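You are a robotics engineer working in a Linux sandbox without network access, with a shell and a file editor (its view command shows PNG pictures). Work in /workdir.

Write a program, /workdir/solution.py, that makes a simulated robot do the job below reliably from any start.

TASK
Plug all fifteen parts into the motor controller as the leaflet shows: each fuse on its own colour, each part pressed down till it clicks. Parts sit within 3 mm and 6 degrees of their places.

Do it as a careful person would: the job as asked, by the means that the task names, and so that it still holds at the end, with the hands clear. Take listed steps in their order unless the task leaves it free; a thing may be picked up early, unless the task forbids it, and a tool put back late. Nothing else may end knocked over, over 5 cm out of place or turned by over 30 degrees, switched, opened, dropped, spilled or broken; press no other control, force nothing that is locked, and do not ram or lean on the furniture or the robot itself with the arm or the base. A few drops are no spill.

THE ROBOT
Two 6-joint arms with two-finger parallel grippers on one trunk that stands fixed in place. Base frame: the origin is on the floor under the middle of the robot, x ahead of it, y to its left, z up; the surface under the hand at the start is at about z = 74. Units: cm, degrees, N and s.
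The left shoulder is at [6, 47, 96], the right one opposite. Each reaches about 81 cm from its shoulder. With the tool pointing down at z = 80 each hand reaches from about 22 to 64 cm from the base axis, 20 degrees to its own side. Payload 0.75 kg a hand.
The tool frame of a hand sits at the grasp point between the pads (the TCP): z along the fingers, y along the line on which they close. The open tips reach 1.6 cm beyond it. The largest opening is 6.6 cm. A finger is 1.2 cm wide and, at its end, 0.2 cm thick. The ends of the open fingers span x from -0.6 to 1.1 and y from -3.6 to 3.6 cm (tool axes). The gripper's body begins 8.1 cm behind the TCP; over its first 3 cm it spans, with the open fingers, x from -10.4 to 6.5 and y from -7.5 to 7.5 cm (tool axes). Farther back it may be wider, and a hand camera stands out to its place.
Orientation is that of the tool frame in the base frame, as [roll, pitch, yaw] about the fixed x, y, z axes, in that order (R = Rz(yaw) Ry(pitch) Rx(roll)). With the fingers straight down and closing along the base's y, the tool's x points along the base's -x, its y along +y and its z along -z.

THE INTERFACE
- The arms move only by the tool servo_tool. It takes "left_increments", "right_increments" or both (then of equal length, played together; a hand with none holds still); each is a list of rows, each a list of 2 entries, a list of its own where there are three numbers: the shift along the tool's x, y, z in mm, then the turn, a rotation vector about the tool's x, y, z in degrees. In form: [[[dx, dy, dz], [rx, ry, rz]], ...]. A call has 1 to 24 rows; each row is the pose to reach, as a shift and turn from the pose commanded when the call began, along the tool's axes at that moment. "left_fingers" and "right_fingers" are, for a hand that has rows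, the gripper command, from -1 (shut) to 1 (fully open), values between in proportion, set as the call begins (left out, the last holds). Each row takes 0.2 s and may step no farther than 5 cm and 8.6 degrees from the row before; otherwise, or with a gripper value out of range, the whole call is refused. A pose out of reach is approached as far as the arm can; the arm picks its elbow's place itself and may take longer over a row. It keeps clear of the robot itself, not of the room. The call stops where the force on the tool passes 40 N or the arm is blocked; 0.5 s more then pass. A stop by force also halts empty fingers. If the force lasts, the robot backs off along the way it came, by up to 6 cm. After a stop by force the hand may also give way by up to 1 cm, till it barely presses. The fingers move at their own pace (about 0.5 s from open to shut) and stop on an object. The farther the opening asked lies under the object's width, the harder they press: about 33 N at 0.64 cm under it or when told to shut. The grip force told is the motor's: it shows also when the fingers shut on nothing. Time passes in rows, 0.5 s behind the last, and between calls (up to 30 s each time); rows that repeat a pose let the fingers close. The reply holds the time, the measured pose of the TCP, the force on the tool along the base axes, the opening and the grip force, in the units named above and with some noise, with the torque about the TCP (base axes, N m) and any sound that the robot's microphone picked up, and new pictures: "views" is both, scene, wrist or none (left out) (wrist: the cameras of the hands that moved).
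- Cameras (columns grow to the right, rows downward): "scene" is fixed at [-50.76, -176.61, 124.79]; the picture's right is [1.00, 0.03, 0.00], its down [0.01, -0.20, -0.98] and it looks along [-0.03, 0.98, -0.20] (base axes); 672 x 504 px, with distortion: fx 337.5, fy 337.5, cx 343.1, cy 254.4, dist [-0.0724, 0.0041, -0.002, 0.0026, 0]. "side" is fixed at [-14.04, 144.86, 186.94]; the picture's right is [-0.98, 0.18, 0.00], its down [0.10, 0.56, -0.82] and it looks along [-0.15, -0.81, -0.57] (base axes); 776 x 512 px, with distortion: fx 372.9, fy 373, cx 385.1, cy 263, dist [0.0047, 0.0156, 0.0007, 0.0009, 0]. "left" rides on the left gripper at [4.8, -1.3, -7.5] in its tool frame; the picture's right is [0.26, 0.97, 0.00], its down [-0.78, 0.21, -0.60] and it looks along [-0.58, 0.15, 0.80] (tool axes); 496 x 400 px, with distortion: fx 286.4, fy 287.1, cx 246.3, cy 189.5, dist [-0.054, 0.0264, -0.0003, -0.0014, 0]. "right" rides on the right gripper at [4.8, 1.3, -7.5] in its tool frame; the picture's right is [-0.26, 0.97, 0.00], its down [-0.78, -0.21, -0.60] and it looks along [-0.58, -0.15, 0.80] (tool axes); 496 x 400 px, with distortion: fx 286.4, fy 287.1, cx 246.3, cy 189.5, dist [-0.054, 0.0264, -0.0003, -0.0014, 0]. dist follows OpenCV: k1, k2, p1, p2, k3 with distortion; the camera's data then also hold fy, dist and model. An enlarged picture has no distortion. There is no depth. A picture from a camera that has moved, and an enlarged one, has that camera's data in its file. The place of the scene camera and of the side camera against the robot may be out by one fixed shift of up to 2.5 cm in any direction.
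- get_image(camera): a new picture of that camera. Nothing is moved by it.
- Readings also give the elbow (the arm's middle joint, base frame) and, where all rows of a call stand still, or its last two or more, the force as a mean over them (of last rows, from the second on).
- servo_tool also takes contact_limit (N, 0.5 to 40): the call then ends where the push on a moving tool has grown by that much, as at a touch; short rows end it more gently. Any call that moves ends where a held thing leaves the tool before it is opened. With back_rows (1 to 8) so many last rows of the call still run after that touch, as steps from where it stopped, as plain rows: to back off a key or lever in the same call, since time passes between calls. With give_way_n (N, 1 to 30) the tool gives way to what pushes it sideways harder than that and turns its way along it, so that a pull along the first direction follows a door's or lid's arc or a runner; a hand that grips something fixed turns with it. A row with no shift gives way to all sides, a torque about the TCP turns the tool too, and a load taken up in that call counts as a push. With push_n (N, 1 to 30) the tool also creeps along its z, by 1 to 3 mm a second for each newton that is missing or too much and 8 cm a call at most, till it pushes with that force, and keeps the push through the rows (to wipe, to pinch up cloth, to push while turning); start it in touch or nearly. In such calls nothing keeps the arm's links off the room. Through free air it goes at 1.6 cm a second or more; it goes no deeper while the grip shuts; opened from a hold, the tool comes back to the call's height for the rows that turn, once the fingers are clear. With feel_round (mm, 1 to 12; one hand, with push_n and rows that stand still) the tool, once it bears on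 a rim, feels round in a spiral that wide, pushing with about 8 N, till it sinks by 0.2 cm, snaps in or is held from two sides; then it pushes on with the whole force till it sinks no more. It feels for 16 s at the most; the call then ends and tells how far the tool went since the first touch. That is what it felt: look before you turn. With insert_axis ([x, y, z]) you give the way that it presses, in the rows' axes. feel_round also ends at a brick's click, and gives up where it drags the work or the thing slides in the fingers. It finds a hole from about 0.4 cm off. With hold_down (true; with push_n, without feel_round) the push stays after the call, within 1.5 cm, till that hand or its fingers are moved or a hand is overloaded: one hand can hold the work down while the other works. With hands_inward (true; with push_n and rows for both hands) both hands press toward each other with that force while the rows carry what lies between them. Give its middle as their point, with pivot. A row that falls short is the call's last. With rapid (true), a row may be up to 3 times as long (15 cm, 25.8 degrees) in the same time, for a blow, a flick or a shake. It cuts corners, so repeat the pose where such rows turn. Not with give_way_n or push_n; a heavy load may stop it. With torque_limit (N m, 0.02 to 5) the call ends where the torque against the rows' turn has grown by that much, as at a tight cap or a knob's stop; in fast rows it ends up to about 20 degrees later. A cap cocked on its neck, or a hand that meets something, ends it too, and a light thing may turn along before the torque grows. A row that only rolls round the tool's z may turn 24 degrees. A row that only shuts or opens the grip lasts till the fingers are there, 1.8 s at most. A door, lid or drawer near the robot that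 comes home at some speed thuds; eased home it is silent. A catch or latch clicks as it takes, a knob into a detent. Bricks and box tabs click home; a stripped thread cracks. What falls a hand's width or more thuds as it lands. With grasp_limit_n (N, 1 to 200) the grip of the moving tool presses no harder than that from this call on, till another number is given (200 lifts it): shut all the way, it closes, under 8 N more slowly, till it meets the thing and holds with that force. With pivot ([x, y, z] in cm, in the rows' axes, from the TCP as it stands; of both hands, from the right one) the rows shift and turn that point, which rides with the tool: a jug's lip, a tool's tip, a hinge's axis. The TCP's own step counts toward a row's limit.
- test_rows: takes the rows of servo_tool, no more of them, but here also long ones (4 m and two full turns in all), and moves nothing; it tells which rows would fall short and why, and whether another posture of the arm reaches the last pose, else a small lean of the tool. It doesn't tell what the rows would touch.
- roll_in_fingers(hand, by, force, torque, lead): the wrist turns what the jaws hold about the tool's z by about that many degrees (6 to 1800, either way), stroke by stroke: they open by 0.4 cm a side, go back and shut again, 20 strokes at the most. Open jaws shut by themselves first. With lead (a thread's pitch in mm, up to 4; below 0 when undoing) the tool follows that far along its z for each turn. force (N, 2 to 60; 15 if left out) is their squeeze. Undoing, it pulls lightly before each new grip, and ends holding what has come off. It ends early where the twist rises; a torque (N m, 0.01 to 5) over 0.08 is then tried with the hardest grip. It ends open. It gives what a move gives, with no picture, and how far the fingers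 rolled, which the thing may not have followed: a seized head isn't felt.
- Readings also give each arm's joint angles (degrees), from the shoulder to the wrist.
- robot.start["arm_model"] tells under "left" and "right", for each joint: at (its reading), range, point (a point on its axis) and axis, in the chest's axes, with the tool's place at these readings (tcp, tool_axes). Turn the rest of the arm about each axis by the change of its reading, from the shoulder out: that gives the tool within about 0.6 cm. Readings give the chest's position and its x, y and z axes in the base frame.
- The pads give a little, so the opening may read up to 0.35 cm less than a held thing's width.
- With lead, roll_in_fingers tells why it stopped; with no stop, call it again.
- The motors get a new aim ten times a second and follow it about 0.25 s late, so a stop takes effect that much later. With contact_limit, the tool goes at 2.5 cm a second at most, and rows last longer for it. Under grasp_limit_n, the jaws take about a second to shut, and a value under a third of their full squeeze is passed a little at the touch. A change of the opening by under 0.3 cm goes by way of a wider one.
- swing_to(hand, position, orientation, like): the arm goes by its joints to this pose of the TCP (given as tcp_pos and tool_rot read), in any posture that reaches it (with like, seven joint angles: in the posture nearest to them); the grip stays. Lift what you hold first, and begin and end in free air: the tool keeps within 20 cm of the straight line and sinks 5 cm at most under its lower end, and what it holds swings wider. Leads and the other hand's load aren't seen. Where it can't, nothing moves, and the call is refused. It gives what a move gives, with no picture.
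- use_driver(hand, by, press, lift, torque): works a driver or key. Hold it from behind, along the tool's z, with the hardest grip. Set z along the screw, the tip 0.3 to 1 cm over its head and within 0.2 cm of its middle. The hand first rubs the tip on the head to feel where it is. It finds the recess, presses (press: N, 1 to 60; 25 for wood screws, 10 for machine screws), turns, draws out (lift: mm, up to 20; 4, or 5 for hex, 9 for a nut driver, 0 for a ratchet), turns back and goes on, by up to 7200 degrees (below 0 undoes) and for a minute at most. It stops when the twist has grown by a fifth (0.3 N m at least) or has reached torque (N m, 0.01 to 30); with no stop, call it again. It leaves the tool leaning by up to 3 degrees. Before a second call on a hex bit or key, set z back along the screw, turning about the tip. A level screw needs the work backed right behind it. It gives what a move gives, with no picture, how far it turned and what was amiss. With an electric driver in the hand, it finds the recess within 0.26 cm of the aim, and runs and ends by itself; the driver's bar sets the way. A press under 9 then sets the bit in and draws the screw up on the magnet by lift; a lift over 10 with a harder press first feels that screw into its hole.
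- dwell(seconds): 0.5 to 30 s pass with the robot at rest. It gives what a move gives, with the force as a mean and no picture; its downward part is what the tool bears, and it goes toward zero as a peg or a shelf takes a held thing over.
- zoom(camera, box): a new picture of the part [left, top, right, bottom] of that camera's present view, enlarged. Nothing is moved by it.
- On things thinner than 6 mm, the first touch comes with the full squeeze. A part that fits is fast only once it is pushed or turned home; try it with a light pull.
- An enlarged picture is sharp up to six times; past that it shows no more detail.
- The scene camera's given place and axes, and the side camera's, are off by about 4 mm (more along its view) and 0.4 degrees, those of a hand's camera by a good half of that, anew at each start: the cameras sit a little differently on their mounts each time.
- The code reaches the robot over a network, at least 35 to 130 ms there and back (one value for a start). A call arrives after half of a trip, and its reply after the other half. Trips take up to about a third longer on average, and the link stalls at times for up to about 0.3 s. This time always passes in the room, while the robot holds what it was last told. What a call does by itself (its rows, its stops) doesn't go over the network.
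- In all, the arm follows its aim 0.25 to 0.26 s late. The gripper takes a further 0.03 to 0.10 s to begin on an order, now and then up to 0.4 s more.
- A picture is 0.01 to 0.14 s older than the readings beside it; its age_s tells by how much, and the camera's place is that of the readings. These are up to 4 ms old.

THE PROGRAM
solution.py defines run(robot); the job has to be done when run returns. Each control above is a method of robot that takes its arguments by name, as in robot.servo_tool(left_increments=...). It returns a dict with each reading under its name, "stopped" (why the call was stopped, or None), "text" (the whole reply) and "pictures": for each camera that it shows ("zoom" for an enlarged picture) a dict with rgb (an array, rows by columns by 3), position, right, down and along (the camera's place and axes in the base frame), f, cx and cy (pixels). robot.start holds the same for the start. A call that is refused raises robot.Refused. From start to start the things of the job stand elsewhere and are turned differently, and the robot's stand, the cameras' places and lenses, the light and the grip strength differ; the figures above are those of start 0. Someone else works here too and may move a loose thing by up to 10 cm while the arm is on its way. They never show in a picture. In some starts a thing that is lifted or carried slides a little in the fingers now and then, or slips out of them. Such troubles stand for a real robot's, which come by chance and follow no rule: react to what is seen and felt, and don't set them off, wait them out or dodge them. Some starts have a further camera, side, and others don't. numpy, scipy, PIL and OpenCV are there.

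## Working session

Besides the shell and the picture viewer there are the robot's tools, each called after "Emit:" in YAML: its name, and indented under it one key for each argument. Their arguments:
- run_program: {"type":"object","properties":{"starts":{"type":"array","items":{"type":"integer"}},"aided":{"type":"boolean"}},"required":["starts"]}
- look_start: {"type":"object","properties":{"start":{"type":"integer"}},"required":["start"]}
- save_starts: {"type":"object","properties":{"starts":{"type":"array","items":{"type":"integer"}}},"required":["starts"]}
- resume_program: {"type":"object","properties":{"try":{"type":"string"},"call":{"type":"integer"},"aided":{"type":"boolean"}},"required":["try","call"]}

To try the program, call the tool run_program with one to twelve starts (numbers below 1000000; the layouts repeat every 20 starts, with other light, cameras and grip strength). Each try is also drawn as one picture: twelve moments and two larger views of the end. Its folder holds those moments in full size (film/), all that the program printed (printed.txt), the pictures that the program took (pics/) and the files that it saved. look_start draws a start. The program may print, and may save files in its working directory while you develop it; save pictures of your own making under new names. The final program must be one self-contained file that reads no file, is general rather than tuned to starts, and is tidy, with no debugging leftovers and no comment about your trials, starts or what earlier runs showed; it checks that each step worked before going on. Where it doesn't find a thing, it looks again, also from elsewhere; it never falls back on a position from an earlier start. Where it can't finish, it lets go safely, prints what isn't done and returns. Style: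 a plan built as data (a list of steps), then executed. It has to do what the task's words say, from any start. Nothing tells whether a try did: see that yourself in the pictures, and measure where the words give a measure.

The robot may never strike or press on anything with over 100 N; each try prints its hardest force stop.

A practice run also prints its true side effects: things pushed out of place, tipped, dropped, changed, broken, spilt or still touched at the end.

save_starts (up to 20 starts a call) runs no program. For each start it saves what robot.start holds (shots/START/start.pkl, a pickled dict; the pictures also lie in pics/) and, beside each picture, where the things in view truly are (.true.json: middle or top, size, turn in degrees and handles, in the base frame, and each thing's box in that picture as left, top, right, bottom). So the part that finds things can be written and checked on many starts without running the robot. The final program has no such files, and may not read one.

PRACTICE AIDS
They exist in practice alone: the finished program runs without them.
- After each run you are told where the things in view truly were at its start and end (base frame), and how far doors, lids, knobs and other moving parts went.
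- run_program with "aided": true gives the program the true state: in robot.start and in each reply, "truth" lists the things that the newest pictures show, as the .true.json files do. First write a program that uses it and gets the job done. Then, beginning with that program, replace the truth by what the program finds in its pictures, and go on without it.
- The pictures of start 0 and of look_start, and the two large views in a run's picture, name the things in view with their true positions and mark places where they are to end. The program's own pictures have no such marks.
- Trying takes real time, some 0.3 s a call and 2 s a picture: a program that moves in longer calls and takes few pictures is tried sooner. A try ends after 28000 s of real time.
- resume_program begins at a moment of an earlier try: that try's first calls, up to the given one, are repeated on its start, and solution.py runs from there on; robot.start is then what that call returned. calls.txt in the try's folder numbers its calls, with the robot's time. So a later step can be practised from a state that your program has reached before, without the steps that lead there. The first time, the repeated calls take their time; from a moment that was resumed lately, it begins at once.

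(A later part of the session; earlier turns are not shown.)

```bash
cd /workdir && cat -n src/g_work.py | sed -n 1,330p
```

```text
     1	
     2	
     3	# ---------------------------------------------------------------------------
     4	# Skills
     5	# ---------------------------------------------------------------------------
     6	
     7	TRAVEL_Z = 5.0
     8	CLOSE, WIDE = 10.5, 25.0
     9	FAINTLY_SEEN, SEEN, CLEARLY_SEEN = -0.2, 0.03, 0.12
    10	SEARCH_PLACES = (2, 24), (2, 8), (-12, 24), (-12, 8), (-24, 8)
    11	LIGHT_TOUCH = 2.5
    12	TUGS = (0.5, 4), (0.3, 5), (0.1, 7), (0.5, 5), (0.1, 9), (0.3, 9), (0.1, 11)
    13	PRESSES = 10, 17, 21, 25, 28, 31
    14	LEANS = 4.6, 4.6, 4.6, 4.6, 5, 5.5, 5.5
    15	GRIPPED = spread((0.2, 0.1, 0.2), 0.5)
    16	SLIPPED = spread((0.3, 0.1, 0.3), (6, 10, 5))
    17	SLIPS = [(0, 0, 0)] + [(*turns, 50) for turns in [(0, 0), (0, 10), (0, -10), (7, 0), (-7, 0), (0, 22), (0, -22), (8, 12),
    18	                                                  (-8, 12), (8, -12), (-8, -12), (0, 38), (0, -38)]]
    19	
    20	
    21	class Worker:
    22	    """Both hands at the bench."""
    23	
    24	    def __init__(self, robot):
    25	        self.link = Link(robot)
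    26	        self.hands = [Hand(self.link, side) for side in ("left", "right")]
    27	        self.bench = Bench(self.hands)
    28	        self.tries_with_grasp, self.troubled, self.doubts = 0, False, []
    29	
    30	    def other(self, hand):
    31	        return self.hands[hand is self.hands[0]]
    32	
    33	    def holder(self):
    34	        return next((hand for hand in self.hands if hand.part), None)
    35	
    36	    # Moving about
    37	
    38	    def lifted(self, hand, tool):
    39	        """A pose raised until the hand and what it holds pass over everything."""
    40	        points = hand_points(FULL_OPENING)[0]
    41	        if hand.part:
    42	            points = np.vstack([points, apply(hand.in_hand, hand.part.kind.shape.points)])
    43	        return shift(z=max(0, TRAVEL_Z - apply(tool, points)[:, 2].min())) @ tool
    44	
    45	    def travel(self, hand, goal, opening=None):
    46	        """Go up, across and down to a pose."""
    47	        start = hand.tool()
    48	        legs = [(self.lifted(hand, start), 10), (self.lifted(hand, goal), 18), (goal, 7)]
    49	        legs = [leg for leg, (before, _) in zip(legs, [(start, 0)] + legs) if length(difference(leg[0], before)) > 0.01]
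    50	        hand.move(*(leg[0] for leg in legs), speed=[leg[1] for leg in legs], opening=opening)
    51	
    52	    def stand_aside(self, hand):
    53	        goal = self.bench.tray @ shift(-12, hand.sign * 26, 10) @ pointing(-hand.sign * 45, 20)
    54	        if length(difference(goal, hand.tool())) > 2:
    55	            self.travel(hand, goal)
    56	
    57	    # Looking
    58	
    59	    def register(self, hand, view):
    60	        """Find from a view where the hand is. If it does not fit, the camera's whole picture is tried first."""
    61	        if not self.bench.register(hand, view):
    62	            hand.calibration.loosen(0.5)
    63	            if not self.bench.register(hand, hand.picture(), 90):
    64	                raise Trouble(f"the {hand.side} camera does not see the kit where it was")
    65	            self.bench.register(hand, view, 12)
    66	        return view
    67	
    68	    def look(self, hand, at=None, span=WIDE):
    69	        return self.register(hand, hand.picture(at, span))
    70	
    71	    def survey(self, at, span):
    72	        """Two views of a place from different sides, by the hand on whose side it lies."""
    73	        hand, views = self.hands[int(at[1] < 0)], []
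    74	        self.bench.go_by_nearest(at)
    75	        self.stand_aside(self.other(hand))
    76	        x, y, _ = hand.outward(at)
    77	        for distance, aside, highest in ((31, 25, 55), (27, -15, 42)):
    78	            goals = [hand.viewpoint(at, distance, np.arctan2(y, x) / DEG + hand.sign * aside, elevation)
    79	                     for elevation in range(highest, 20, -4)]
    80	            self.travel(hand, hand.easiest(goals), FULL_OPENING)
    81	            view = self.look(hand, at, max(span, WIDE))
    82	            if span < WIDE:
    83	                view = hand.picture(at, span)
    84	                view.foreground = self.bench.fingers()
    85	            views.append(view)
    86	        return views
    87	
    88	    def free_hands(self):
    89	        for hand in self.hands:
    90	            hand.move(shift(38, hand.sign * 30, 100) @ DOWN, opening=FULL_OPENING)
    91	            hand.synchronise()
    92	
    93	    def find_kit(self, side):
    94	        """Find the main board with one hand's camera, and learn from it how that arm truly moves."""
    95	        hand = self.hands[side == "right"]
    96	        hand.calibration = Calibration(hand.chain, np.eye(4))
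    97	        for x, y, z in ((43, 4, 100), (40, 0, 100), (46, 10, 100), (34, -4, 100), (36, 14, 106)):
    98	            hand.move(shift(x, hand.sign * y, z) @ pointing(-hand.sign * 15, 12))
    99	            view = hand.picture()
   100	            find_mount(hand, view)
   101	            if first_calibration(hand, view):
   102	                break
   103	        else:
   104	            raise Trouble("the main board is not to be seen")
   105	        self.bench.register(hand, view, 12)
   106	        for y, distance, azimuth, elevation in ((6, 27, 0, 50), (3, 21, 50, 32), (8, 19, 0, 30)):
   107	            hand.move(hand.viewpoint([0, hand.sign * y, 0], distance, -hand.sign * azimuth, elevation))
   108	            if not self.bench.register(hand, hand.picture(), 24):
   109	                self.look(hand)
   110	        self.stand_aside(hand)
   111	
   112	    def find_parts(self):
   113	        """Look over both pads, and then wherever else it takes."""
   114	        for x, y, *_ in PADS[::-1]:
   115	            views = self.survey(apply(self.bench.tray, [x - 1, y, 0]), WIDE + 2)
   116	            for kind in self.bench.missing():
   117	                sighting = self.bench.find(kind, views)
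   118	                if sighting.merit > CLEARLY_SEEN:
   119	                    self.bench.parts.append(Part(kind, sighting.pose))
   120	        for kind in self.bench.missing():
   121	            self.search(kind)
   122	
   123	    def search(self, kind):
   124	        """Look for a part, first where it was last, then all over the kit and round it."""
   125	        places = [apply(self.bench.tray, [x, side * y, 0]) for x, y in SEARCH_PLACES for side in (-1, 1)]
   126	        last = self.bench.last_places.get(kind)
   127	        if last is not None:
   128	            places = [last] + sorted(places, key=lambda place: length(place - last))
   129	        for place in places:
   130	            sighting = self.bench.find(kind, self.survey(place, WIDE), anyhow=True)
   131	            if sighting.merit > FAINTLY_SEEN:
   132	                sighting = self.bench.find(kind, self.survey(apply(sighting.pose, kind.middle), CLOSE), anyhow=True)
   133	                if sighting.merit > CLEARLY_SEEN:
   134	                    self.bench.parts.append(Part(kind, sighting.pose, strayed=True))
   135	                    return
   136	        raise Trouble(f"a {kind.name} is nowhere to be seen")
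   137	
   138	    def locate(self, part, views):
   139	        """Fit a standing part's pose anew. Tells whether it shows."""
   140	        sighting = max((self.bench.sight(part.kind, part.pose, views, spread(0.3, 4), part, reaches=(reach, 10, 4))
   141	                        for reach in (14, 40)), key=lambda each: each.merit)
   142	        if sighting.merit > SEEN:
   143	            part.pose = sighting.pose
   144	        return sighting.merit > SEEN
   145	
   146	    def review(self, socket):
   147	        """Have a close look at what is in a socket already. If it has come out, it is sought anew."""
   148	        part = self.bench.part_in(socket)
   149	        if part and not self.locate(part, self.survey(part.middle(), CLOSE)):
   150	            part.clicked = False
   151	            self.bench.forget(part)
   152	
   153	    def look_over_board(self):
   154	        """Note the sockets whose parts do not look home."""
   155	        self.doubts = []
   156	        for y in (6, -6):
   157	            views = self.survey(np.array([0.0, y, 0]), WIDE)
   158	            for part in [part for part in self.bench.parts if part.socket.y * y > 0]:
   159	                sighting = self.bench.sight(part.kind, part.pose, views, spread(0.1, 1), part)
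   160	                if sighting.merit < SEEN or length(difference(sighting.pose, part.seat)[:3]) > SEATED_WITHIN:
   161	                    self.doubts.append(part.socket.name)
   162	
   163	    def inspect(self, hand):
   164	        """Find with both cameras how the part sits in the hand. Gives how far its foot was from where it was thought."""
   165	        kind, watcher = hand.part.kind, self.other(hand)
   166	        if not hand.holds():
   167	            raise Trouble(f"the {kind.name} has left the fingers")
   168	        before = hand.held()
   169	        at = apply(before, [0, 0, 0.3])
   170	        views = [each.picture(at, CLOSE) for each in (hand, watcher)]
   171	        for each, view in zip((hand, watcher), views):
   172	            each.calibration.loosen(0.03)
   173	            self.register(each, view)
   174	        axes = hand.tool()[:3, :3]
   175	        pivot = pose(axes, apply(hand.held(), kind.middle))
   176	        best = self.bench.sight(kind, hand.held(), views, GRIPPED, axes=axes, reaches=(12, 6, 3))
   177	        for roll, lean, reach in SLIPS:
   178	            guess = pivot @ turn("x", roll) @ turn("y", lean) @ inverse(pivot) @ hand.held()
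   179	            sighting = self.bench.sight(kind, guess, views, SLIPPED, axes=axes, reaches=(reach, 12, 6, 3)[reach == 0:])
   180	            if sighting.merit > best.merit + 0.03:
   181	                best = sighting
   182	            if best.edges > 0.57:
   183	                break
   184	        if best.edges < 0.4:
   185	            raise Trouble(f"the {kind.name} sits wrongly in the fingers")
   186	        hand.in_hand = inverse(hand.tool()) @ unspun(kind, best.pose, before)
   187	        return length(difference(best.pose, before)[:3])
   188	
   189	    # Handling
   190	
   191	    def grip(self, grasp, part):
   192	        """Come down on a part by sight. The fingers first close slowly, so as not to drive its pins into the foam."""
   193	        hand, kind = grasp.hand, part.kind
   194	        ground = self.bench.surface(part.middle())
   195	        freedom = IN_FOAM if part.pose[2, 3] < ground - 0.4 else ON_SURFACE
   196	        self.bench.go_by_nearest(part.middle())
   197	        self.stand_aside(self.other(hand))
   198	        self.travel(hand, shift(z=2.5) @ part.pose @ grasp.tool, grasp.width + grasp.leeway.room)
   199	        for span, least_merit, height in ((WIDE, SEEN, 0.8), (14.5, FAINTLY_SEEN, 0)):
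   200	            view = self.look(hand, part.middle(), span)
   201	            sighting = self.bench.sight(kind, part.pose, [view], freedom, part, reaches=(30, 10, 4))
   202	            if sighting.merit < least_merit:
   203	                self.bench.forget(part)
   204	                raise Trouble(f"the {kind.name} is not where it was")
   205	            part.pose = sighting.pose
   206	            goal = part.pose @ grasp.tool
   207	            hand.move(shift(z=height) @ goal, speed=4)
   208	        for _ in range(2):
   209	            if np.all(np.abs(difference(goal, hand.tool())[:3]) < [0.2, 0.15, 0.2]):
   210	                break
   211	            hand.move(goal, speed=3)
   212	        for limit, squeeze in ((4, 1), (200, 15)):
   213	            for _ in range(3):
   214	                hand.press([1.5] * 3, opening=0, grasp_limit_n=limit)
   215	                if hand.reading("grip_force") > squeeze:
   216	                    break
   217	        if abs(hand.reading("opening") - grasp.width) > 0.35:
   218	            self.bench.forget(part)
   219	            raise Trouble(f"the fingers did not take the {kind.name}")
   220	        in_hand = inverse(hand.tool()) @ part.pose
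   221	        across = apply(in_hand, grasp.points)[:, 1]
   222	        hand.part, hand.in_hand, part.pose = part, shift(y=-(across.min() + across.max()) / 2) @ in_hand, None
   223	        hand.band, self.tries_with_grasp = grasp.band, 0
   224	
   225	    def pull_up(self, hand, height):
   226	        """Draw the part up in short tugs: a soft arm whose aim runs far ahead pulls askew, and the pins bind."""
   227	        kind, goal = hand.part.kind, hand.tool()[2, 3] + height
   228	        for each in self.hands:
   229	            each.calibration.loosen(0.05)
   230	        for lead, force in TUGS:
   231	            hand.move(shift(z=lead) @ hand.tool(), speed=3 * lead, force=force * UP)
   232	            if hand.tool()[2, 3] > goal:
   233	                return
   234	        self.let_go(hand)
   235	        raise Trouble(f"the {kind.name} is stuck")
   236	
   237	    def watch(self, hand, place):
   238	        """Set the other hand's camera on a place at which this hand holds its part."""
   239	        watcher = self.other(hand)
   240	        goals = [watcher.viewpoint(apply(place, UP / 2), 25 + back, -watcher.sign * 68, 28 - back / 2) for back in range(9)]
   241	        self.travel(watcher, watcher.easiest(goals), FULL_OPENING)
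   242	        self.look(watcher, place[:3, 3])
   243	        self.inspect(hand)
   244	
   245	    def bring(self, hand, place):
   246	        self.bench.go_by(BOARD)
   247	        self.stand_aside(self.other(hand))
   248	        self.travel(hand, shift(z=1.4) @ place @ inverse(hand.in_hand))
   249	        self.watch(hand, place)
   250	
   251	    def hover(self, hand, place):
   252	        """Hold the part just above a place and a little short of it, till the pictures agree with the readings."""
   253	        for _ in range(4):
   254	            hand.carry(shift(*(0.55 * UP - 0.15 * hand.outward(place[:3, 3]))) @ place, speed=3)
   255	            if self.inspect(hand) < 0.2:
   256	                break
   257	
   258	    def let_go(self, hand):
   259	        """Take the load off the part, ease the grip, open and rise."""
   260	        part = hand.part
   261	        load = 1 if part.socket else -2
   262	        hand.press([load] * 2)
   263	        hand.press([load], grasp_limit_n=1)
   264	        part.pose, hand.part, hand.in_hand = hand.held(), None, None
   265	        hand.press([load] * 2, opening=hand.reading("opening") + FINGER_ROOM)
   266	        hand.move(shift(z=2.5) @ hand.tool(), speed=5)
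   267	
   268	    def release(self, hand):
   269	        """Let go of the part and see how it stands. If it seems to lean in its socket, see it from more sides."""
   270	        part = hand.part
   271	        self.let_go(hand)
   272	        for each in self.hands:
   273	            each.calibration.loosen(0.05)
   274	        views = [self.look(each, part.middle(), CLOSE) for each in self.hands]
   275	        if not self.locate(part, views):
   276	            self.bench.forget(part)
   277	            raise Trouble(f"the {part.kind.name} did not stay as it was put")
   278	        if part.clicked and not part.sits(LEANS[0]):
   279	            self.locate(part, views + self.survey(part.middle(), CLOSE))
   280	
   281	    def set_down(self, hand, place):
   282	        self.bring(hand, place)
   283	        self.hover(hand, place)
   284	        hand.carry(shift(z=-0.15) @ place, speed=1.5)
   285	        self.release(hand)
   286	
   287	    def lay_down(self, hand):
   288	        """Put the part beside the board just as it is held, and have it sought anew."""
   289	        part = hand.part
   290	        attitude = pose((pointing(-hand.sign * 30, 25) @ hand.in_hand)[:3, :3])
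   291	        place = self.bench.resting(part.kind, self.bench.free_spot(part), attitude)
   292	        self.bench.go_by(BOARD)
   293	        self.stand_aside(self.other(hand))
   294	        self.travel(hand, place @ inverse(hand.in_hand))
   295	        self.let_go(hand)
   296	        self.bench.forget(part)
   297	
   298	    def insert(self, hand, socket, seat):
   299	        part = hand.part
   300	        mouth = shift(z=part.kind.depth) @ seat
   301	        self.bring(hand, mouth)
   302	        for _ in range(5):
   303	            self.hover(hand, mouth)
   304	            if not Hold(hand).is_square() or hand.strain(seat @ inverse(hand.in_hand)) == np.inf:
   305	                raise Trouble(f"the {part.kind.name} has turned in the fingers")
   306	            if self.enter(hand, mouth):
   307	                self.press_home(hand, socket, seat)
   308	            if part.socket:
   309	                return self.release(hand)
   310	            hand.press([0])
   311	            self.pull_up(hand, mouth[2, 3] + 0.2 - hand.held()[2, 3])
   312	        raise Trouble(f"the {part.kind.name} does not go into {socket.name}")
   313	
   314	    def enter(self, hand, mouth):
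   315	        """Land the part lightly on its socket and stroke it across the slot. Tells whether it has dropped in."""
   316	        hand.carry(shift(*(-0.1 * UP - 0.06 * hand.outward(mouth[:3, 3]))) @ mouth, speed=1.5)
   317	        if length(difference(mouth, hand.held())[:2]) > 0.28:
   318	            return False
   319	        stroke, push, rows = np.zeros(3), np.zeros(3), 1
   320	        for _ in range(5):
   321	            hand.slide(stroke, push - LIGHT_TOUCH * UP, rows)
   322	            self.inspect(hand)
   323	            way = difference(mouth, hand.held())[:3]
   324	            off, sunk = length(way[:2]), way[2]
   325	            if sunk > 0.25 or off > 0.32:
   326	                return off < 0.2
   327	            if sunk > 0.08 and off < 0.1:
   328	                break
   329	            along = unit(way * [1, 1, 0])
   330	            stroke, push, rows = (off + 0.06) * along, 1.5 * along, 3
```

```bash
cd /workdir && cat -n src/g_work.py | sed -n 330,470p; cat src/h_plan.py; cat dev/harness.py; cat dev/mk.sh dev/sum.sh; cat dev/ed.py
```

```text
   330	            stroke, push, rows = (off + 0.06) * along, 1.5 * along, 3
   331	        return off < 0.12
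   332	
   333	    def press_home(self, hand, socket, seat):
   334	        """Press harder and harder while the part stays straight, till it clicks.
   335	
   336	        Each press ends eased off, since nothing is heard between two calls.
   337	        """
   338	        part, clicks, times_down = hand.part, self.link.clicks, 0
   339	        for force in PRESSES:
   340	            try:
   341	                hand.press([force] * 4 + [0.6 * force])
   342	            finally:
   343	                if self.link.clicks > clicks:
   344	                    part.socket, part.seat, part.clicked = socket, seat, True
   345	            if part.clicked:
   346	                hand.press([min(force + 3, 26)] * 2 + [10])
   347	                self.inspect(hand)
   348	                return self.straighten(hand)
   349	            self.inspect(hand)
   350	            way = difference(hand.held(), seat)
   351	            if way[2] < 0.45 and length(way[:2]) < 0.2:
   352	                part.socket, part.seat = socket, seat
   353	            elif length(way[:2]) > 0.25 or length(way[3:]) > 10 * DEG:
   354	                return
   355	            times_down += way[2] < 0.13
   356	            if part.socket and times_down > 1 and force > 25:
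   357	                return self.try_by_pull(hand)
   358	
   359	    def try_by_pull(self, hand):
   360	        """The part looks home, but no click was heard: see whether its socket holds it against a light pull."""
   361	        part = hand.part
   362	        hand.press([0])
   363	        hand.move(shift(z=0.3) @ hand.tool(), speed=1, force=3 * UP)
   364	        self.inspect(hand)
   365	        part.clicked = difference(hand.held(), part.seat)[2] < 0.2
   366	        if part.clicked:
   367	            return hand.press([20, 20, 10])
   368	        part.socket = None
   369	        self.pull_up(hand, part.kind.depth)
   370	        self.lay_down(hand)
   371	        raise Trouble(f"the {part.kind.name} did not hold")
   372	
   373	    def straighten(self, hand):
   374	        """Set a part upright that leans in its socket."""
   375	        upright = pose(hand.part.seat[:3, :3], hand.held()[:3, 3])
   376	        if length(difference(upright, hand.held())) > 2 * DEG:
   377	            hand.carry(upright, speed=1, force=-6 * UP)
   378	
   379	    def settle(self, part):
   380	        """Take a new grip on a part that sticks in its socket, set it upright and press it down."""
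   381	        options = grasps_at(self.hands, part.kind, part.pose)
   382	        grasp = best_move(self.bench, part, part.pose, options, part.seat, True).grasp
   383	        if not grasp:
   384	            raise Trouble(f"there is no way to get at the {part.kind.name}")
   385	        hand = grasp.hand
   386	        self.grip(grasp, part)
   387	        self.watch(hand, part.seat)
   388	        self.straighten(hand)
   389	        if part.clicked:
   390	            hand.press([16] * 3)
   391	        else:
   392	            self.press_home(hand, part.socket, part.seat)
   393	        self.release(hand)
   394	
   395	    def pick(self, socket):
   396	        """Take up a part for a socket, one that lies about before one that is packed. Gives where it goes next."""
   397	        for kind in self.bench.missing():
   398	            self.search(kind)
   399	        part = max((part for part in self.bench.parts if part.kind is socket.kind and not part.socket),
   400	                   key=lambda part: (self.bench.surface(part.middle()) != PAD_Z, part.pose[1, 3]))
   401	        for leeway in (ROOMY, TIGHT, CRAMPED):
   402	            move = next_move(self.bench, part, grasps_at(self.hands, part.kind, part.pose, leeway), socket)
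   403	            if move.grasp:
   404	                self.grip(move.grasp, part)
   405	                self.pull_up(move.grasp.hand, 0.85)
   406	                return move
   407	        self.bench.forget(part)
   408	        raise Trouble(f"there is no way to take the {part.kind.name}")
   409	
   410	    def plug_in(self, name):
   411	        socket = SOCKETS[name]
   412	        self.review(socket)
   413	        for lean in LEANS:
   414	            hand, part = self.holder(), self.bench.part_in(socket)
   415	            if part:
   416	                if part.clicked and part.sits(lean):
   417	                    return
   418	                self.settle(part)
   419	                continue
   420	            if hand:
   421	                self.tries_with_grasp += 1
   422	                options = [(0, Hold(hand))] if self.tries_with_grasp < 4 else []
   423	                move = next_move(self.bench, hand.part, options, socket, self.tries_with_grasp < 2)
   424	            else:
   425	                move = self.pick(socket)
   426	            if move.plugging:
   427	                self.insert(move.grasp.hand, socket, move.place)
   428	            elif move.grasp:
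   429	                self.set_down(move.grasp.hand, move.place)
   430	            else:
   431	                self.lay_down(hand)
   432	        raise Trouble(f"no part sits right in {name} yet")
   433	
   434	    def recover(self):
   435	        """After a trouble: get both hands into free air, and see where the board is."""
   436	        for hand in self.hands:
   437	            if hand.part and not hand.holds():
   438	                hand.part.pose = hand.held()
   439	                self.bench.forget(hand.part)
   440	                hand.part = hand.in_hand = None
   441	            if hand.part and hand.part.socket:
   442	                self.let_go(hand)
   443	            elif hand.part:
   444	                self.pull_up(hand, 1.2)
   445	            else:
   446	                hand.press([-2, -2], opening=hand.reading("opening") + 1)
   447	            hand.move(self.lifted(hand, hand.tool()), speed=6)
   448	            hand.synchronise()
   449	        if self.bench.landmark:
   450	            hand = self.other(self.holder())
   451	            self.bench.go_by(BOARD)
   452	            self.stand_aside(self.other(hand))
   453	            self.travel(hand, hand.viewpoint(self.bench.tray[:3, 3], 38, -hand.sign * 35, 45), FULL_OPENING)
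   454	            self.bench.follow_board(hand.picture())
   455	
   456	    def clear_doubts(self):
   457	        while self.doubts:
   458	            self.plug_in(self.doubts[0])
   459	            self.doubts.pop(0)
   460	
   461	    def withdraw(self):
   462	        """Put down what is still held, and take both hands clear."""
   463	        if self.holder():
   464	            self.lay_down(self.holder())
   465	        if self.bench.landmark:
   466	            for hand in self.hands:
   467	                self.stand_aside(hand)


# ---------------------------------------------------------------------------
# The plan
# ---------------------------------------------------------------------------

@dataclass
class Step:
    what: str
    skill: object
    arguments: tuple = ()
    tries: int = 2


PLAN = ([Step("raise the hands", Worker.free_hands)]
        + [Step(f"find the board with the {side} hand", Worker.find_kit, (side,)) for side in ("left", "right")]
        + [Step("find the parts", Worker.find_parts)]
        + [Step(f"plug a {socket.kind.name} into {name}", Worker.plug_in, (name,), 10) for name, socket in SOCKETS.items()]
        + [Step("look over the board", Worker.look_over_board),
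           Step("attend to the parts in doubt", Worker.clear_doubts, tries=10)])
LAST_STEP = Step("take the hands clear", Worker.withdraw, tries=3)


def attempt(worker, step):
    """Carry out a step, recovering from troubles. Tells whether it worked."""
    for _ in range(step.tries):
        try:
            if worker.troubled:
                worker.recover()
                worker.troubled = False
            step.skill(worker, *step.arguments)
            return True
        except Trouble as trouble:
            print(f"While trying to {step.what}: {trouble}")
            worker.troubled = True
    return False


def run(robot):
    worker, steps = Worker(robot), list(PLAN)
    while steps and attempt(worker, steps[0]):
        steps.pop(0)
    if not attempt(worker, LAST_STEP):
        steps.append(LAST_STEP)
    print("Not done: " + "; ".join(step.what for step in steps) if steps else "All fifteen parts have clicked home.")


# ---- development harness ----
import pickle, time, traceback, builtins
np.set_printoptions(precision=2, suppress=True, linewidth=220)
LOG=[]; NOTES=[]; OUT=['out.txt']; HOOK={}
def print(*a,**k):
    if OUT[0]:
        with open(OUT[0],'a') as f: builtins.print(*a,file=f,**k)
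        if OUT[0]=='out.txt' and str(a[0]).startswith(('Not done','All fif')): builtins.print(str(a[0])[:80])
class Spy:
    def __init__(s, robot): s._r=robot; s.start=robot.start; s.Refused=robot.Refused; LOG.append(('start',{},robot.start))
    def __getattr__(s, name):
        def call(**k):
            r=getattr(s._r,name)(**k); keep=dict(r)
            if name=='zoom': keep['pictures']={'zoom':{a:b for a,b in r['pictures']['zoom'].items() if a!='rgb'}}
            LOG.append((name,k,keep))
            extra=[l for l in r['text'].split('\n') if l and not l.startswith(('t:','left_','right_','chest','truth')) and 'joints allow' not in l and 'f, cx' not in l and '.png' not in l and 'stops so far' not in l]
            if (extra and name!='zoom') or r['stopped'] or 'heard' in r: print('   #',len(LOG)-1,name,'t',r.get('t'),'|',' / '.join(extra)[:400])
            return r
        return call
def note(**k): NOTES.append(dict(k,call=len(LOG)-1))
def tw(t): return np.r_[t[:3],np.asarray(t[3:])/DEG]
def wrap(owner,name,after=None,before=None):
    inner=getattr(owner,name) if owner else globals()[name]
    def outer(*a,**k):
        b=before(*a,**k) if before else None
        r=inner(*a,**k)
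        if after: after(r,b,*a,**k)
        if name in HOOK: HOOK[name](r,b,*a,**k)
        return r
    setattr(owner,name,outer) if owner else globals().__setitem__(name,outer)
LAST={}
def N(): return len(LOG)-1
def state(h): return f"F {h.reading('wrist_force')} op {h.reading('opening')} {h.reading('grip_force')}"
wrap(None,'align',lambda r,b,*a,**k:LAST.update(fit=r))
wrap(Hand,'move',lambda r,b,h,*g,**k:print(N(),'  move',h.side[0],h.tool()[:3,3],'miss',tw(difference(h.tool(),g[-1])),state(h),*(['held',tw(to_twist(h.held()))] if h.part else [])))
wrap(Hand,'press',lambda r,b,h,f,*a,**k:print(N(),'  press',h.side[0],f[0],k,'went',tw(difference(h.tool(),b)),state(h),*(['held',tw(to_twist(h.held()))] if h.part else [])),lambda h,f,**k:LAST.update(force=f[0]) or h.tool())
wrap(Bench,'register',lambda r,b,s,h,v,*a,**k:print(N(),'  reg',h.side[0],'%.2f'%LAST['fit'].score,LAST['fit'].points,tw(difference(h.tool(),b)),'' if r else 'REG-FAILED'),lambda s,h,*a,**k:h.tool())
wrap(Bench,'sight',lambda r,b,s,kind,guess,*a,**k:print(N(),'  sight',kind.name,'%.2f %.1f'%(r.edges,r.misfit),LAST['fit'].points,'at',tw(to_twist(r.pose)),'by',tw(difference(r.pose,guess))))
wrap(None,'find_board',lambda r,b,*a:print(N(),'board',r is not None and tw(to_twist(r))))
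wrap(Worker,'lay_down',lambda r,b,w,h:print(N(),'LAID DOWN'))
wrap(None,'next_move',lambda r,b,bench,part,o,s,*a:r.grasp and print(N(),'==',s.name,'t',round(bench.hands[0].link.readings['t']),r.grasp.hand.side[0],r.grasp.yaw,r.grasp.tilt,'held' if part.pose is None else np.round(part.pose[:2,3]),'->','seat' if r.plugging else 'mat',np.round(turn_vector(r.place)/DEG),'c%.0f'%r.cost))
wrap(Bench,'find',lambda r,b,s,k,*a,**kw:print(N(),' find',k.name,kw,'%.2f'%r.merit,r.pose is not None and tw(to_twist(r.pose))))
def rel(h,p):
    o=h.outward(p[:3,3]); v=difference(h.held(),p); return 'mm %s rot %s'%(np.round(np.array([o,np.cross(UP,o),UP])@v[:3]*10,1),np.round(v[3:]/DEG,1))
wrap(Hand,'slide',lambda r,b,h,w,f,*a,**k:print(N(),'  slide',h.side[0],w,'went',tw(difference(h.tool(),b)),state(h)),lambda h,*a,**k:h.tool())
wrap(Worker,'bring',None,lambda w,h,p:LAST.update(place=p))
wrap(Worker,'inspect',lambda r,b,w,h:print(N(),' > seen',rel(h,LAST['place']),'slip',np.round(tw(difference(h.in_hand,b))*[10,10,10,1,1,1],1)),lambda w,h:h.in_hand)
wrap(Worker,'enter',lambda r,b,w,h,m:print(N(),' entered',r,rel(h,m)))
wrap(Worker,'press_home',lambda r,b,w,h,k,s:print(N(),' home',h.part.clicked,'' if w.link.clicks>b else 'SILENT',LAST['force']),lambda w,*a:w.link.clicks)
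wrap(Worker,'release',lambda r,p,w,h:print(N(),' released',np.round(tw(difference(p.pose,p.seat if p.socket else LAST['place']))*[10,10,10,1,1,1],1)),lambda w,h:h.part)
def which(robot):
    K={(27.7, 8.06, 108.31, 31.53, -15.89, 107.46): 0, (34.35, 69.55, 102.63, 30.41, -73.74, 102.05): 1, (42.4, 75.99, 99.48, 35.09, -22.66, 107.68): 2, (34.09, 8.96, 102.63, 31.27, -16.36, 105.0): 3, (39.23, 13.95, 96.23, 36.95, -19.35, 101.86): 4, (32.46, 13.97, 103.16, 30.51, -73.77, 105.88): 5, (33.84, 9.76, 104.55, 30.44, -73.66, 100.59): 6, (34.44, 69.61, 105.35, 36.92, -19.41, 100.75): 7, (34.51, 69.59, 105.3, 30.94, -17.06, 105.74): 8, (28.12, 6.63, 108.41, 36.11, -20.98, 104.68): 9, (34.36, 69.51, 103.05, 30.41, -73.68, 100.59): 10, (34.46, 69.56, 104.83, 31.23, -16.59, 109.31): 11, (42.29, 75.87, 95.64, 35.58, -21.78, 104.33): 12, (34.32, 7.89, 99.51, 36.85, -19.55, 102.54): 13, (28.08, 6.54, 106.65, 31.76, -15.39, 106.81): 14, (32.6, 13.67, 105.9, 34.88, -22.94, 103.07): 15, (34.2, 8.61, 103.88, 36.7, -19.83, 104.17): 16, (34.21, 8.64, 103.29, 30.79, -17.35, 107.68): 17, (34.21, 8.46, 99.38, 35.35, -22.12, 106.05): 18, (32.98, 12.65, 105.45, 31.25, -16.45, 106.93): 19}
    return K[min(K,key=lambda k:length(np.subtract(k,list(robot.start['left_tcp_pos'])+list(robot.start['right_tcp_pos']))))]
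experiment=globals().get('run')
def run(robot):
    t0=time.time()
    try: experiment(Spy(robot))
    except Exception: print(traceback.format_exc()); builtins.print(traceback.format_exc()[-300:])
    builtins.print('calls',len(LOG),'real',round(time.time()-t0),'cpu',round(time.process_time()),'clicks',sum('snap' in str(r.get('heard')) for _,_,r in LOG))
    pickle.dump((LOG,NOTES),open('log.pkl','wb'))
#!/bin/bash
cd /workdir; cat src/[a-z]_*.py dev/harness.py "$@" > solution.py; python3 -m py_compile solution.py && rm -rf __pycache__
#!/bin/bash
# short account of runs
exec python3 /workdir/dev/sum.py "$@"
class Ed:
    def __init__(s,f): s.p='/workdir/'+(f if '/' in f else __import__('glob').glob('src/%s*.py'%f,root_dir='/workdir')[0]); s.s=open(s.p).read()
    def __enter__(s): return s
    def __exit__(s,t,*a):
        if not t: open(s.p,'w').write(s.s)
    def rep(s,a,b):
        assert a in s.s,'missing: '+a
        s.s=s.s.replace(a,b)
    def cut(s,a,b,new=''):
        i=s.s.index(a); j=s.s.index(b,i+1) if b else len(s.s); s.s=s.s[:i]+new+s.s[j:]
```

```bash
cd /workdir && grep -nE "While|==|released|LAID|SILENT|#" runs/038_start41/out.txt | cut -c1-220 | head -50; echo; grep -nE "While|==|released|LAID|SILENT" runs/038_start43/out.txt | cut -c1-200 | sed -n 14,70p
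```

```text
85:31 == MOTOR 1 t 46 r 0 30 [  8. -17.] -> mat [0. 0. 0.] c13
133:55  released [ 1.7  0.6  0.7 -0.6 -0.5  0.2]
134:55 == MOTOR 1 t 76 l -30 35 [-11.   0.] -> seat [0. 0. 0.] c4
180:   # 83 servo_tool t 109.8 | heard: snap
200:While trying to plug a terminal plug into MOTOR 1: the terminal plug sits wrongly in the fingers
251:114 == MOTOR 1 t 145 l 150 35 [6. 9.] -> seat [  0.   0. 180.] c5
272:While trying to plug a terminal plug into MOTOR 1: the terminal plug is stuck
279:140 == MOTOR 1 t 177 l 150 35 [6. 9.] -> seat [  0.   0. 180.] c5
290:While trying to plug a terminal plug into MOTOR 1: the fingers did not take the terminal plug
331:166 == MOTOR 1 t 207 l -30 40 [6. 9.] -> seat [0. 0. 0.] c6
341:   # 174 servo_tool t 218.5 | stopped in row 3 (left hand): the force on the tool passed its limit at 40 N (the readings are from after the stop); the commanded pose is now the measured one
342:While trying to plug a terminal plug into MOTOR 1: stopped in row 3 (left hand): the force on the tool passed its limit at 40 N (the readings are from after the stop); the commanded pose is now the measured one
343:   # 175 servo_tool t 220.1 | stopped in row 3 (left hand): the force on the tool passed its limit at 40 N (the readings are from after the stop); the commanded pose is now the measured one
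344:While trying to plug a terminal plug into MOTOR 1: stopped in row 3 (left hand): the force on the tool passed its limit at 40 N (the readings are from after the stop); the commanded pose is now the measured one
345:   # 176 servo_tool t 221.9 | stopped in row 3 (left hand): the force on the tool passed its limit at 40 N (the readings are from after the stop); the commanded pose is now the measured one
346:While trying to plug a terminal plug into MOTOR 1: stopped in row 3 (left hand): the force on the tool passed its limit at 40 N (the readings are from after the stop); the commanded pose is now the measured one
347:   # 177 servo_tool t 223.1 | stopped in row 3 (left hand): the force on the tool passed its limit at 40 N (the readings are from after the stop); the commanded pose is now the measured one
348:While trying to plug a terminal plug into MOTOR 1: stopped in row 3 (left hand): the force on the tool passed its limit at 40 N (the readings are from after the stop); the commanded pose is now the measured one
349:   # 178 servo_tool t 224.8 | stopped in row 3 (left hand): the force on the tool passed its limit at 40 N (the readings are from after the stop); the commanded pose is now the measured one
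350:While trying to plug a terminal plug into MOTOR 1: stopped in row 3 (left hand): the force on the tool passed its limit at 40 N (the readings are from after the stop); the commanded pose is now the measured one
355:   # 183 servo_tool t 231.0 | stopped in row 4 (left hand): the force on the tool passed its limit at 40 N (the readings are from after the stop); the commanded pose is now the measured one
356:While trying to plug a terminal plug into MOTOR 1: stopped in row 4 (left hand): the force on the tool passed its limit at 40 N (the readings are from after the stop); the commanded pose is now the measured one
360:   # 187 servo_tool t 236.2 | stopped in row 3 (left hand): the force on the tool passed its limit at 40 N (the readings are from after the stop); the commanded pose is now the measured one
361:While trying to plug a terminal plug into MOTOR 1: stopped in row 3 (left hand): the force on the tool passed its limit at 40 N (the readings are from after the stop); the commanded pose is now the measured one
363:   # 189 servo_tool t 239.0 | stopped in row 3 (left hand): the force on the tool passed its limit at 40 N (the readings are from after the stop); the commanded pose is now the measured one
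364:While trying to take the hands clear: stopped in row 3 (left hand): the force on the tool passed its limit at 40 N (the readings are from after the stop); the commanded pose is now the measured one
365:   # 190 servo_tool t 240.6 | stopped in row 3 (left hand): the force on the tool passed its limit at 40 N (the readings are from after the stop); the commanded pose is now the measured one
366:While trying to take the hands clear: stopped in row 3 (left hand): the force on the tool passed its limit at 40 N (the readings are from after the stop); the commanded pose is now the measured one
373:   # 199 servo_tool t 250.1 | stopped in row 3 (left hand): the force on the tool passed its limit at 40 N (the readings are from after the stop); the commanded pose is now the measured one
374:While trying to take the hands clear: stopped in row 3 (left hand): the force on the tool passed its limit at 40 N (the readings are from after the stop); the commanded pose is now the measured one

506:264  released [ 1.3 -0.2 -0.5 -1.5 -0.5  0.1]
507:264 == RELAY 1 t 313 r 0 50 [-11.  -0.] -> seat [0. 0. 0.] c6
512:While trying to plug a relay into RELAY 1: the relay is not where it was
554:286 == RELAY 1 t 341 r 180 -50 [-12.   6.] -> seat [0. 0. 0.] c7
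630:328  released [-0.9 -0.9  1.1 -3.2  0.5 -0.1]
631:328 == RELAY 2 t 390 l 0 25 [-6. 18.] -> mat [0. 0. 0.] c9
666:352  released [-0.5  1.  -0.1  0.   0.7  0.8]
667:352 == RELAY 2 t 423 r 0 35 [-11.   0.] -> seat [0. 0. 0.] c1
742:395  released [-0.2 -0.2  0.3 -0.6  0.4 -0.3]
743:395 == DRIVER 1 t 470 l 0 25 [ 1. 27.] -> seat [0. 0. 0.] c0
834:434  released [ 0.4  0.   0.9 -0.  -2.7 -0.8]
835:434 == DRIVER 2 t 516 l 0 35 [ 1. 22.] -> seat [0. 0. 0.] c2
905:468  released [ 0.5 -0.   0.8 -0.3 -3.9 -1.1]
906:468 == DRIVER 3 t 552 l 0 45 [ 1. 17.] -> seat [0. 0. 0.] c7
1005:512  released [ 0.4  0.   0.8 -0.3 -3.9 -0.6]
1006:512 == 10 A t 602 r 0 35 [  1. -22.] -> seat [0. 0. 0.] c3
1081:555  released [-0.8  0.5  0.5  2.6  0.5 -0.1]
1082:555 == 15 A t 647 r 0 25 [  1. -27.] -> seat [0. 0. 0.] c1
1191:608  home False SILENT 31
1200:While trying to plug a blue fuse into 15 A: the blue fuse has turned in the fingers
1214:628 LAID DOWN
1250:639 == 15 A t 740 r 0 30 [-11.  -0.] -> seat [0. 0. 0.] c0
1456:681  home False SILENT 31
1465:687  released [-0.7  0.2  4.3  0.3  0.7 -0.7]
1512:715  released [-0.8  0.2  0.5  0.5  0.6 -0.5]
1513:715 == 20 A t 830 r 0 25 [  1. -17.] -> seat [0. 0. 0.] c0
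1575:745  home False SILENT 17
1581:While trying to plug a yellow fuse into 20 A: the right hand cannot reach there
1595:765 LAID DOWN
1655:776 == 20 A t 903 r 180 -40 [-8.  1.] -> seat [0. 0. 0.] c5
1660:While trying to plug a yellow fuse into 20 A: the yellow fuse is not where it was
1714:798 == 20 A t 935 r 180 -45 [-8.  1.] -> seat [0. 0. 0.] c5
1748:While trying to plug a yellow fuse into 20 A: the yellow fuse sits wrongly in the fingers
1757:825 == 20 A t 980 r 0 0 held -> seat [0. 0. 0.] c3
1779:While trying to plug a yellow fuse into 20 A: the yellow fuse sits wrongly in the fingers
1793:847 LAID DOWN
1840:857 == 20 A t 1027 r 0 90 [-13.  -1.] -> mat [ 67.  70. -67.] c33
1844:While trying to plug a yellow fuse into 20 A: the yellow fuse is not where it was
1899:879 == 20 A t 1059 r 180 -85 [-13.  -1.] -> mat [ 67.  68. -68.] c30
1903:While trying to plug a yellow fuse into 20 A: the yellow fuse is not where it was
1958:903 == 20 A t 1099 r 180 -85 [-13.  -1.] -> mat [ 67.  69. -67.] c31
1962:While trying to plug a yellow fuse into 20 A: the yellow fuse is not where it was
2017:927 == 20 A t 1140 l 0 105 [-13.  -1.] -> mat [ 67.  70. -68.] c25
2029:While trying to plug a yellow fuse into 20 A: the left hand cannot reach there
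2031:While trying to plug a yellow fuse into 20 A: the left hand cannot reach there
2033:While trying to plug a yellow fuse into 20 A: the left hand cannot reach there
2048:954 LAID DOWN
```

```bash
cd /workdir && for r in runs/03[78]_start*; do grep -E "grasp_limit_n': (4|200)" $r/out.txt | sed -E "s/.*grasp_limit_n': ([0-9]+).* op ([0-9.-]+) ([0-9.-]+).*/\1:\2:\3/" | tr '\n' ' ' | sed -E 's/(200:[0-9.]+:[0-9.]+) 4:/\1\n4:/g' | awk -F'[: ]' '$2<0.7' ; echo; done | grep -v '^$' | head -70
```

```text
4:0.42:30.7 200:0.42:29.8
4:0.44:21.2 200:0.42:28.0
4:0.44:15.5 200:0.42:32.8
4:0.4:28.3 200:0.42:28.7
4:0.42:25.3 200:0.42:25.3
4:0.44:13.7 200:0.4:33.0
4:0.46:18.1 200:0.43:18.7
4:0.43:22.4 200:0.43:22.1
4:0.43:22.0 200:0.43:22.1
4:0.44:7.1 200:0.42:20.7
4:0.42:17.3 200:0.42:17.3
4:0.44:16.9 200:0.42:16.4
4:0.46:10.2 200:0.42:21.2 
4:0.42:23.4 200:0.42:24.0
4:0.42:27.4 200:0.4:27.2
4:0.42:27.5 200:0.42:27.4
4:0.44:14.3 200:0.4:32.6
4:0.42:26.4 200:0.42:33.1
4:0.42:27.5 200:0.42:27.3
4:0.46:10.6 200:0.46:11.2 200:0.46:11.2 200:0.46:10.7
4:0.42:28.9 200:0.42:33.2
4:0.4:27.0 200:0.4:33.2
4:0.42:16.3 200:0.41:27.7
4:0.42:23.4 200:0.42:23.5
4:0.42:21.6 200:0.42:22.1
4:0.43:30.8 200:0.43:30.3
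4:0.47:28.3 200:0.43:27.6
4:0.43:26.5 200:0.43:27.2
4:0.43:27.2 200:0.43:27.2
4:0.44:21.3 200:0.41:20.6
4:0.46:9.8 200:0.41:22.9
4:0.46:9.9 200:0.41:22.7
4:0.44:18.6 200:0.44:18.2
4:0.41:30.7 200:0.41:30.0
4:0.41:27.7 200:0.41:27.1
4:0.46:14.3 200:0.39:33.2
4:0.42:31.9 200:0.4:33.0
4:0.42:27.8 200:0.4:27.6
4:0.44:29.1 200:0.4:27.6
4:0.43:29.2 200:0.4:28.4
4:0.43:26.5 200:0.43:26.1
4:0.4:27.2 200:0.4:26.8
4:0.42:28.7 200:0.42:28.8
4:0.42:27.4 200:0.42:27.2
4:0.42:28.1 200:0.42:27.6
4:0.43:16.1 200:0.4:32.9
4:0.43:25.7 200:0.4:25.5
4:0.43:27.8 200:0.4:27.5
4:0.45:3.7 200:0.42:27.2
4:0.49:3.2 200:0.49:3.4 200:0.49:3.4 200:0.49:2.8
4:0.42:18.3 200:0.42:18.4
4:0.45:22.2 200:0.42:21.5
4:0.49:3.5 200:0.49:3.7 200:0.49:4.0 200:0.49:3.9
4:0.42:26.9 200:0.42:27.1
4:0.42:20.1 200:0.42:19.5 
4:0.4:29.9 200:0.4:30.4
4:0.42:27.7 200:0.42:28.2
4:0.4:27.8 200:0.4:27.6
```

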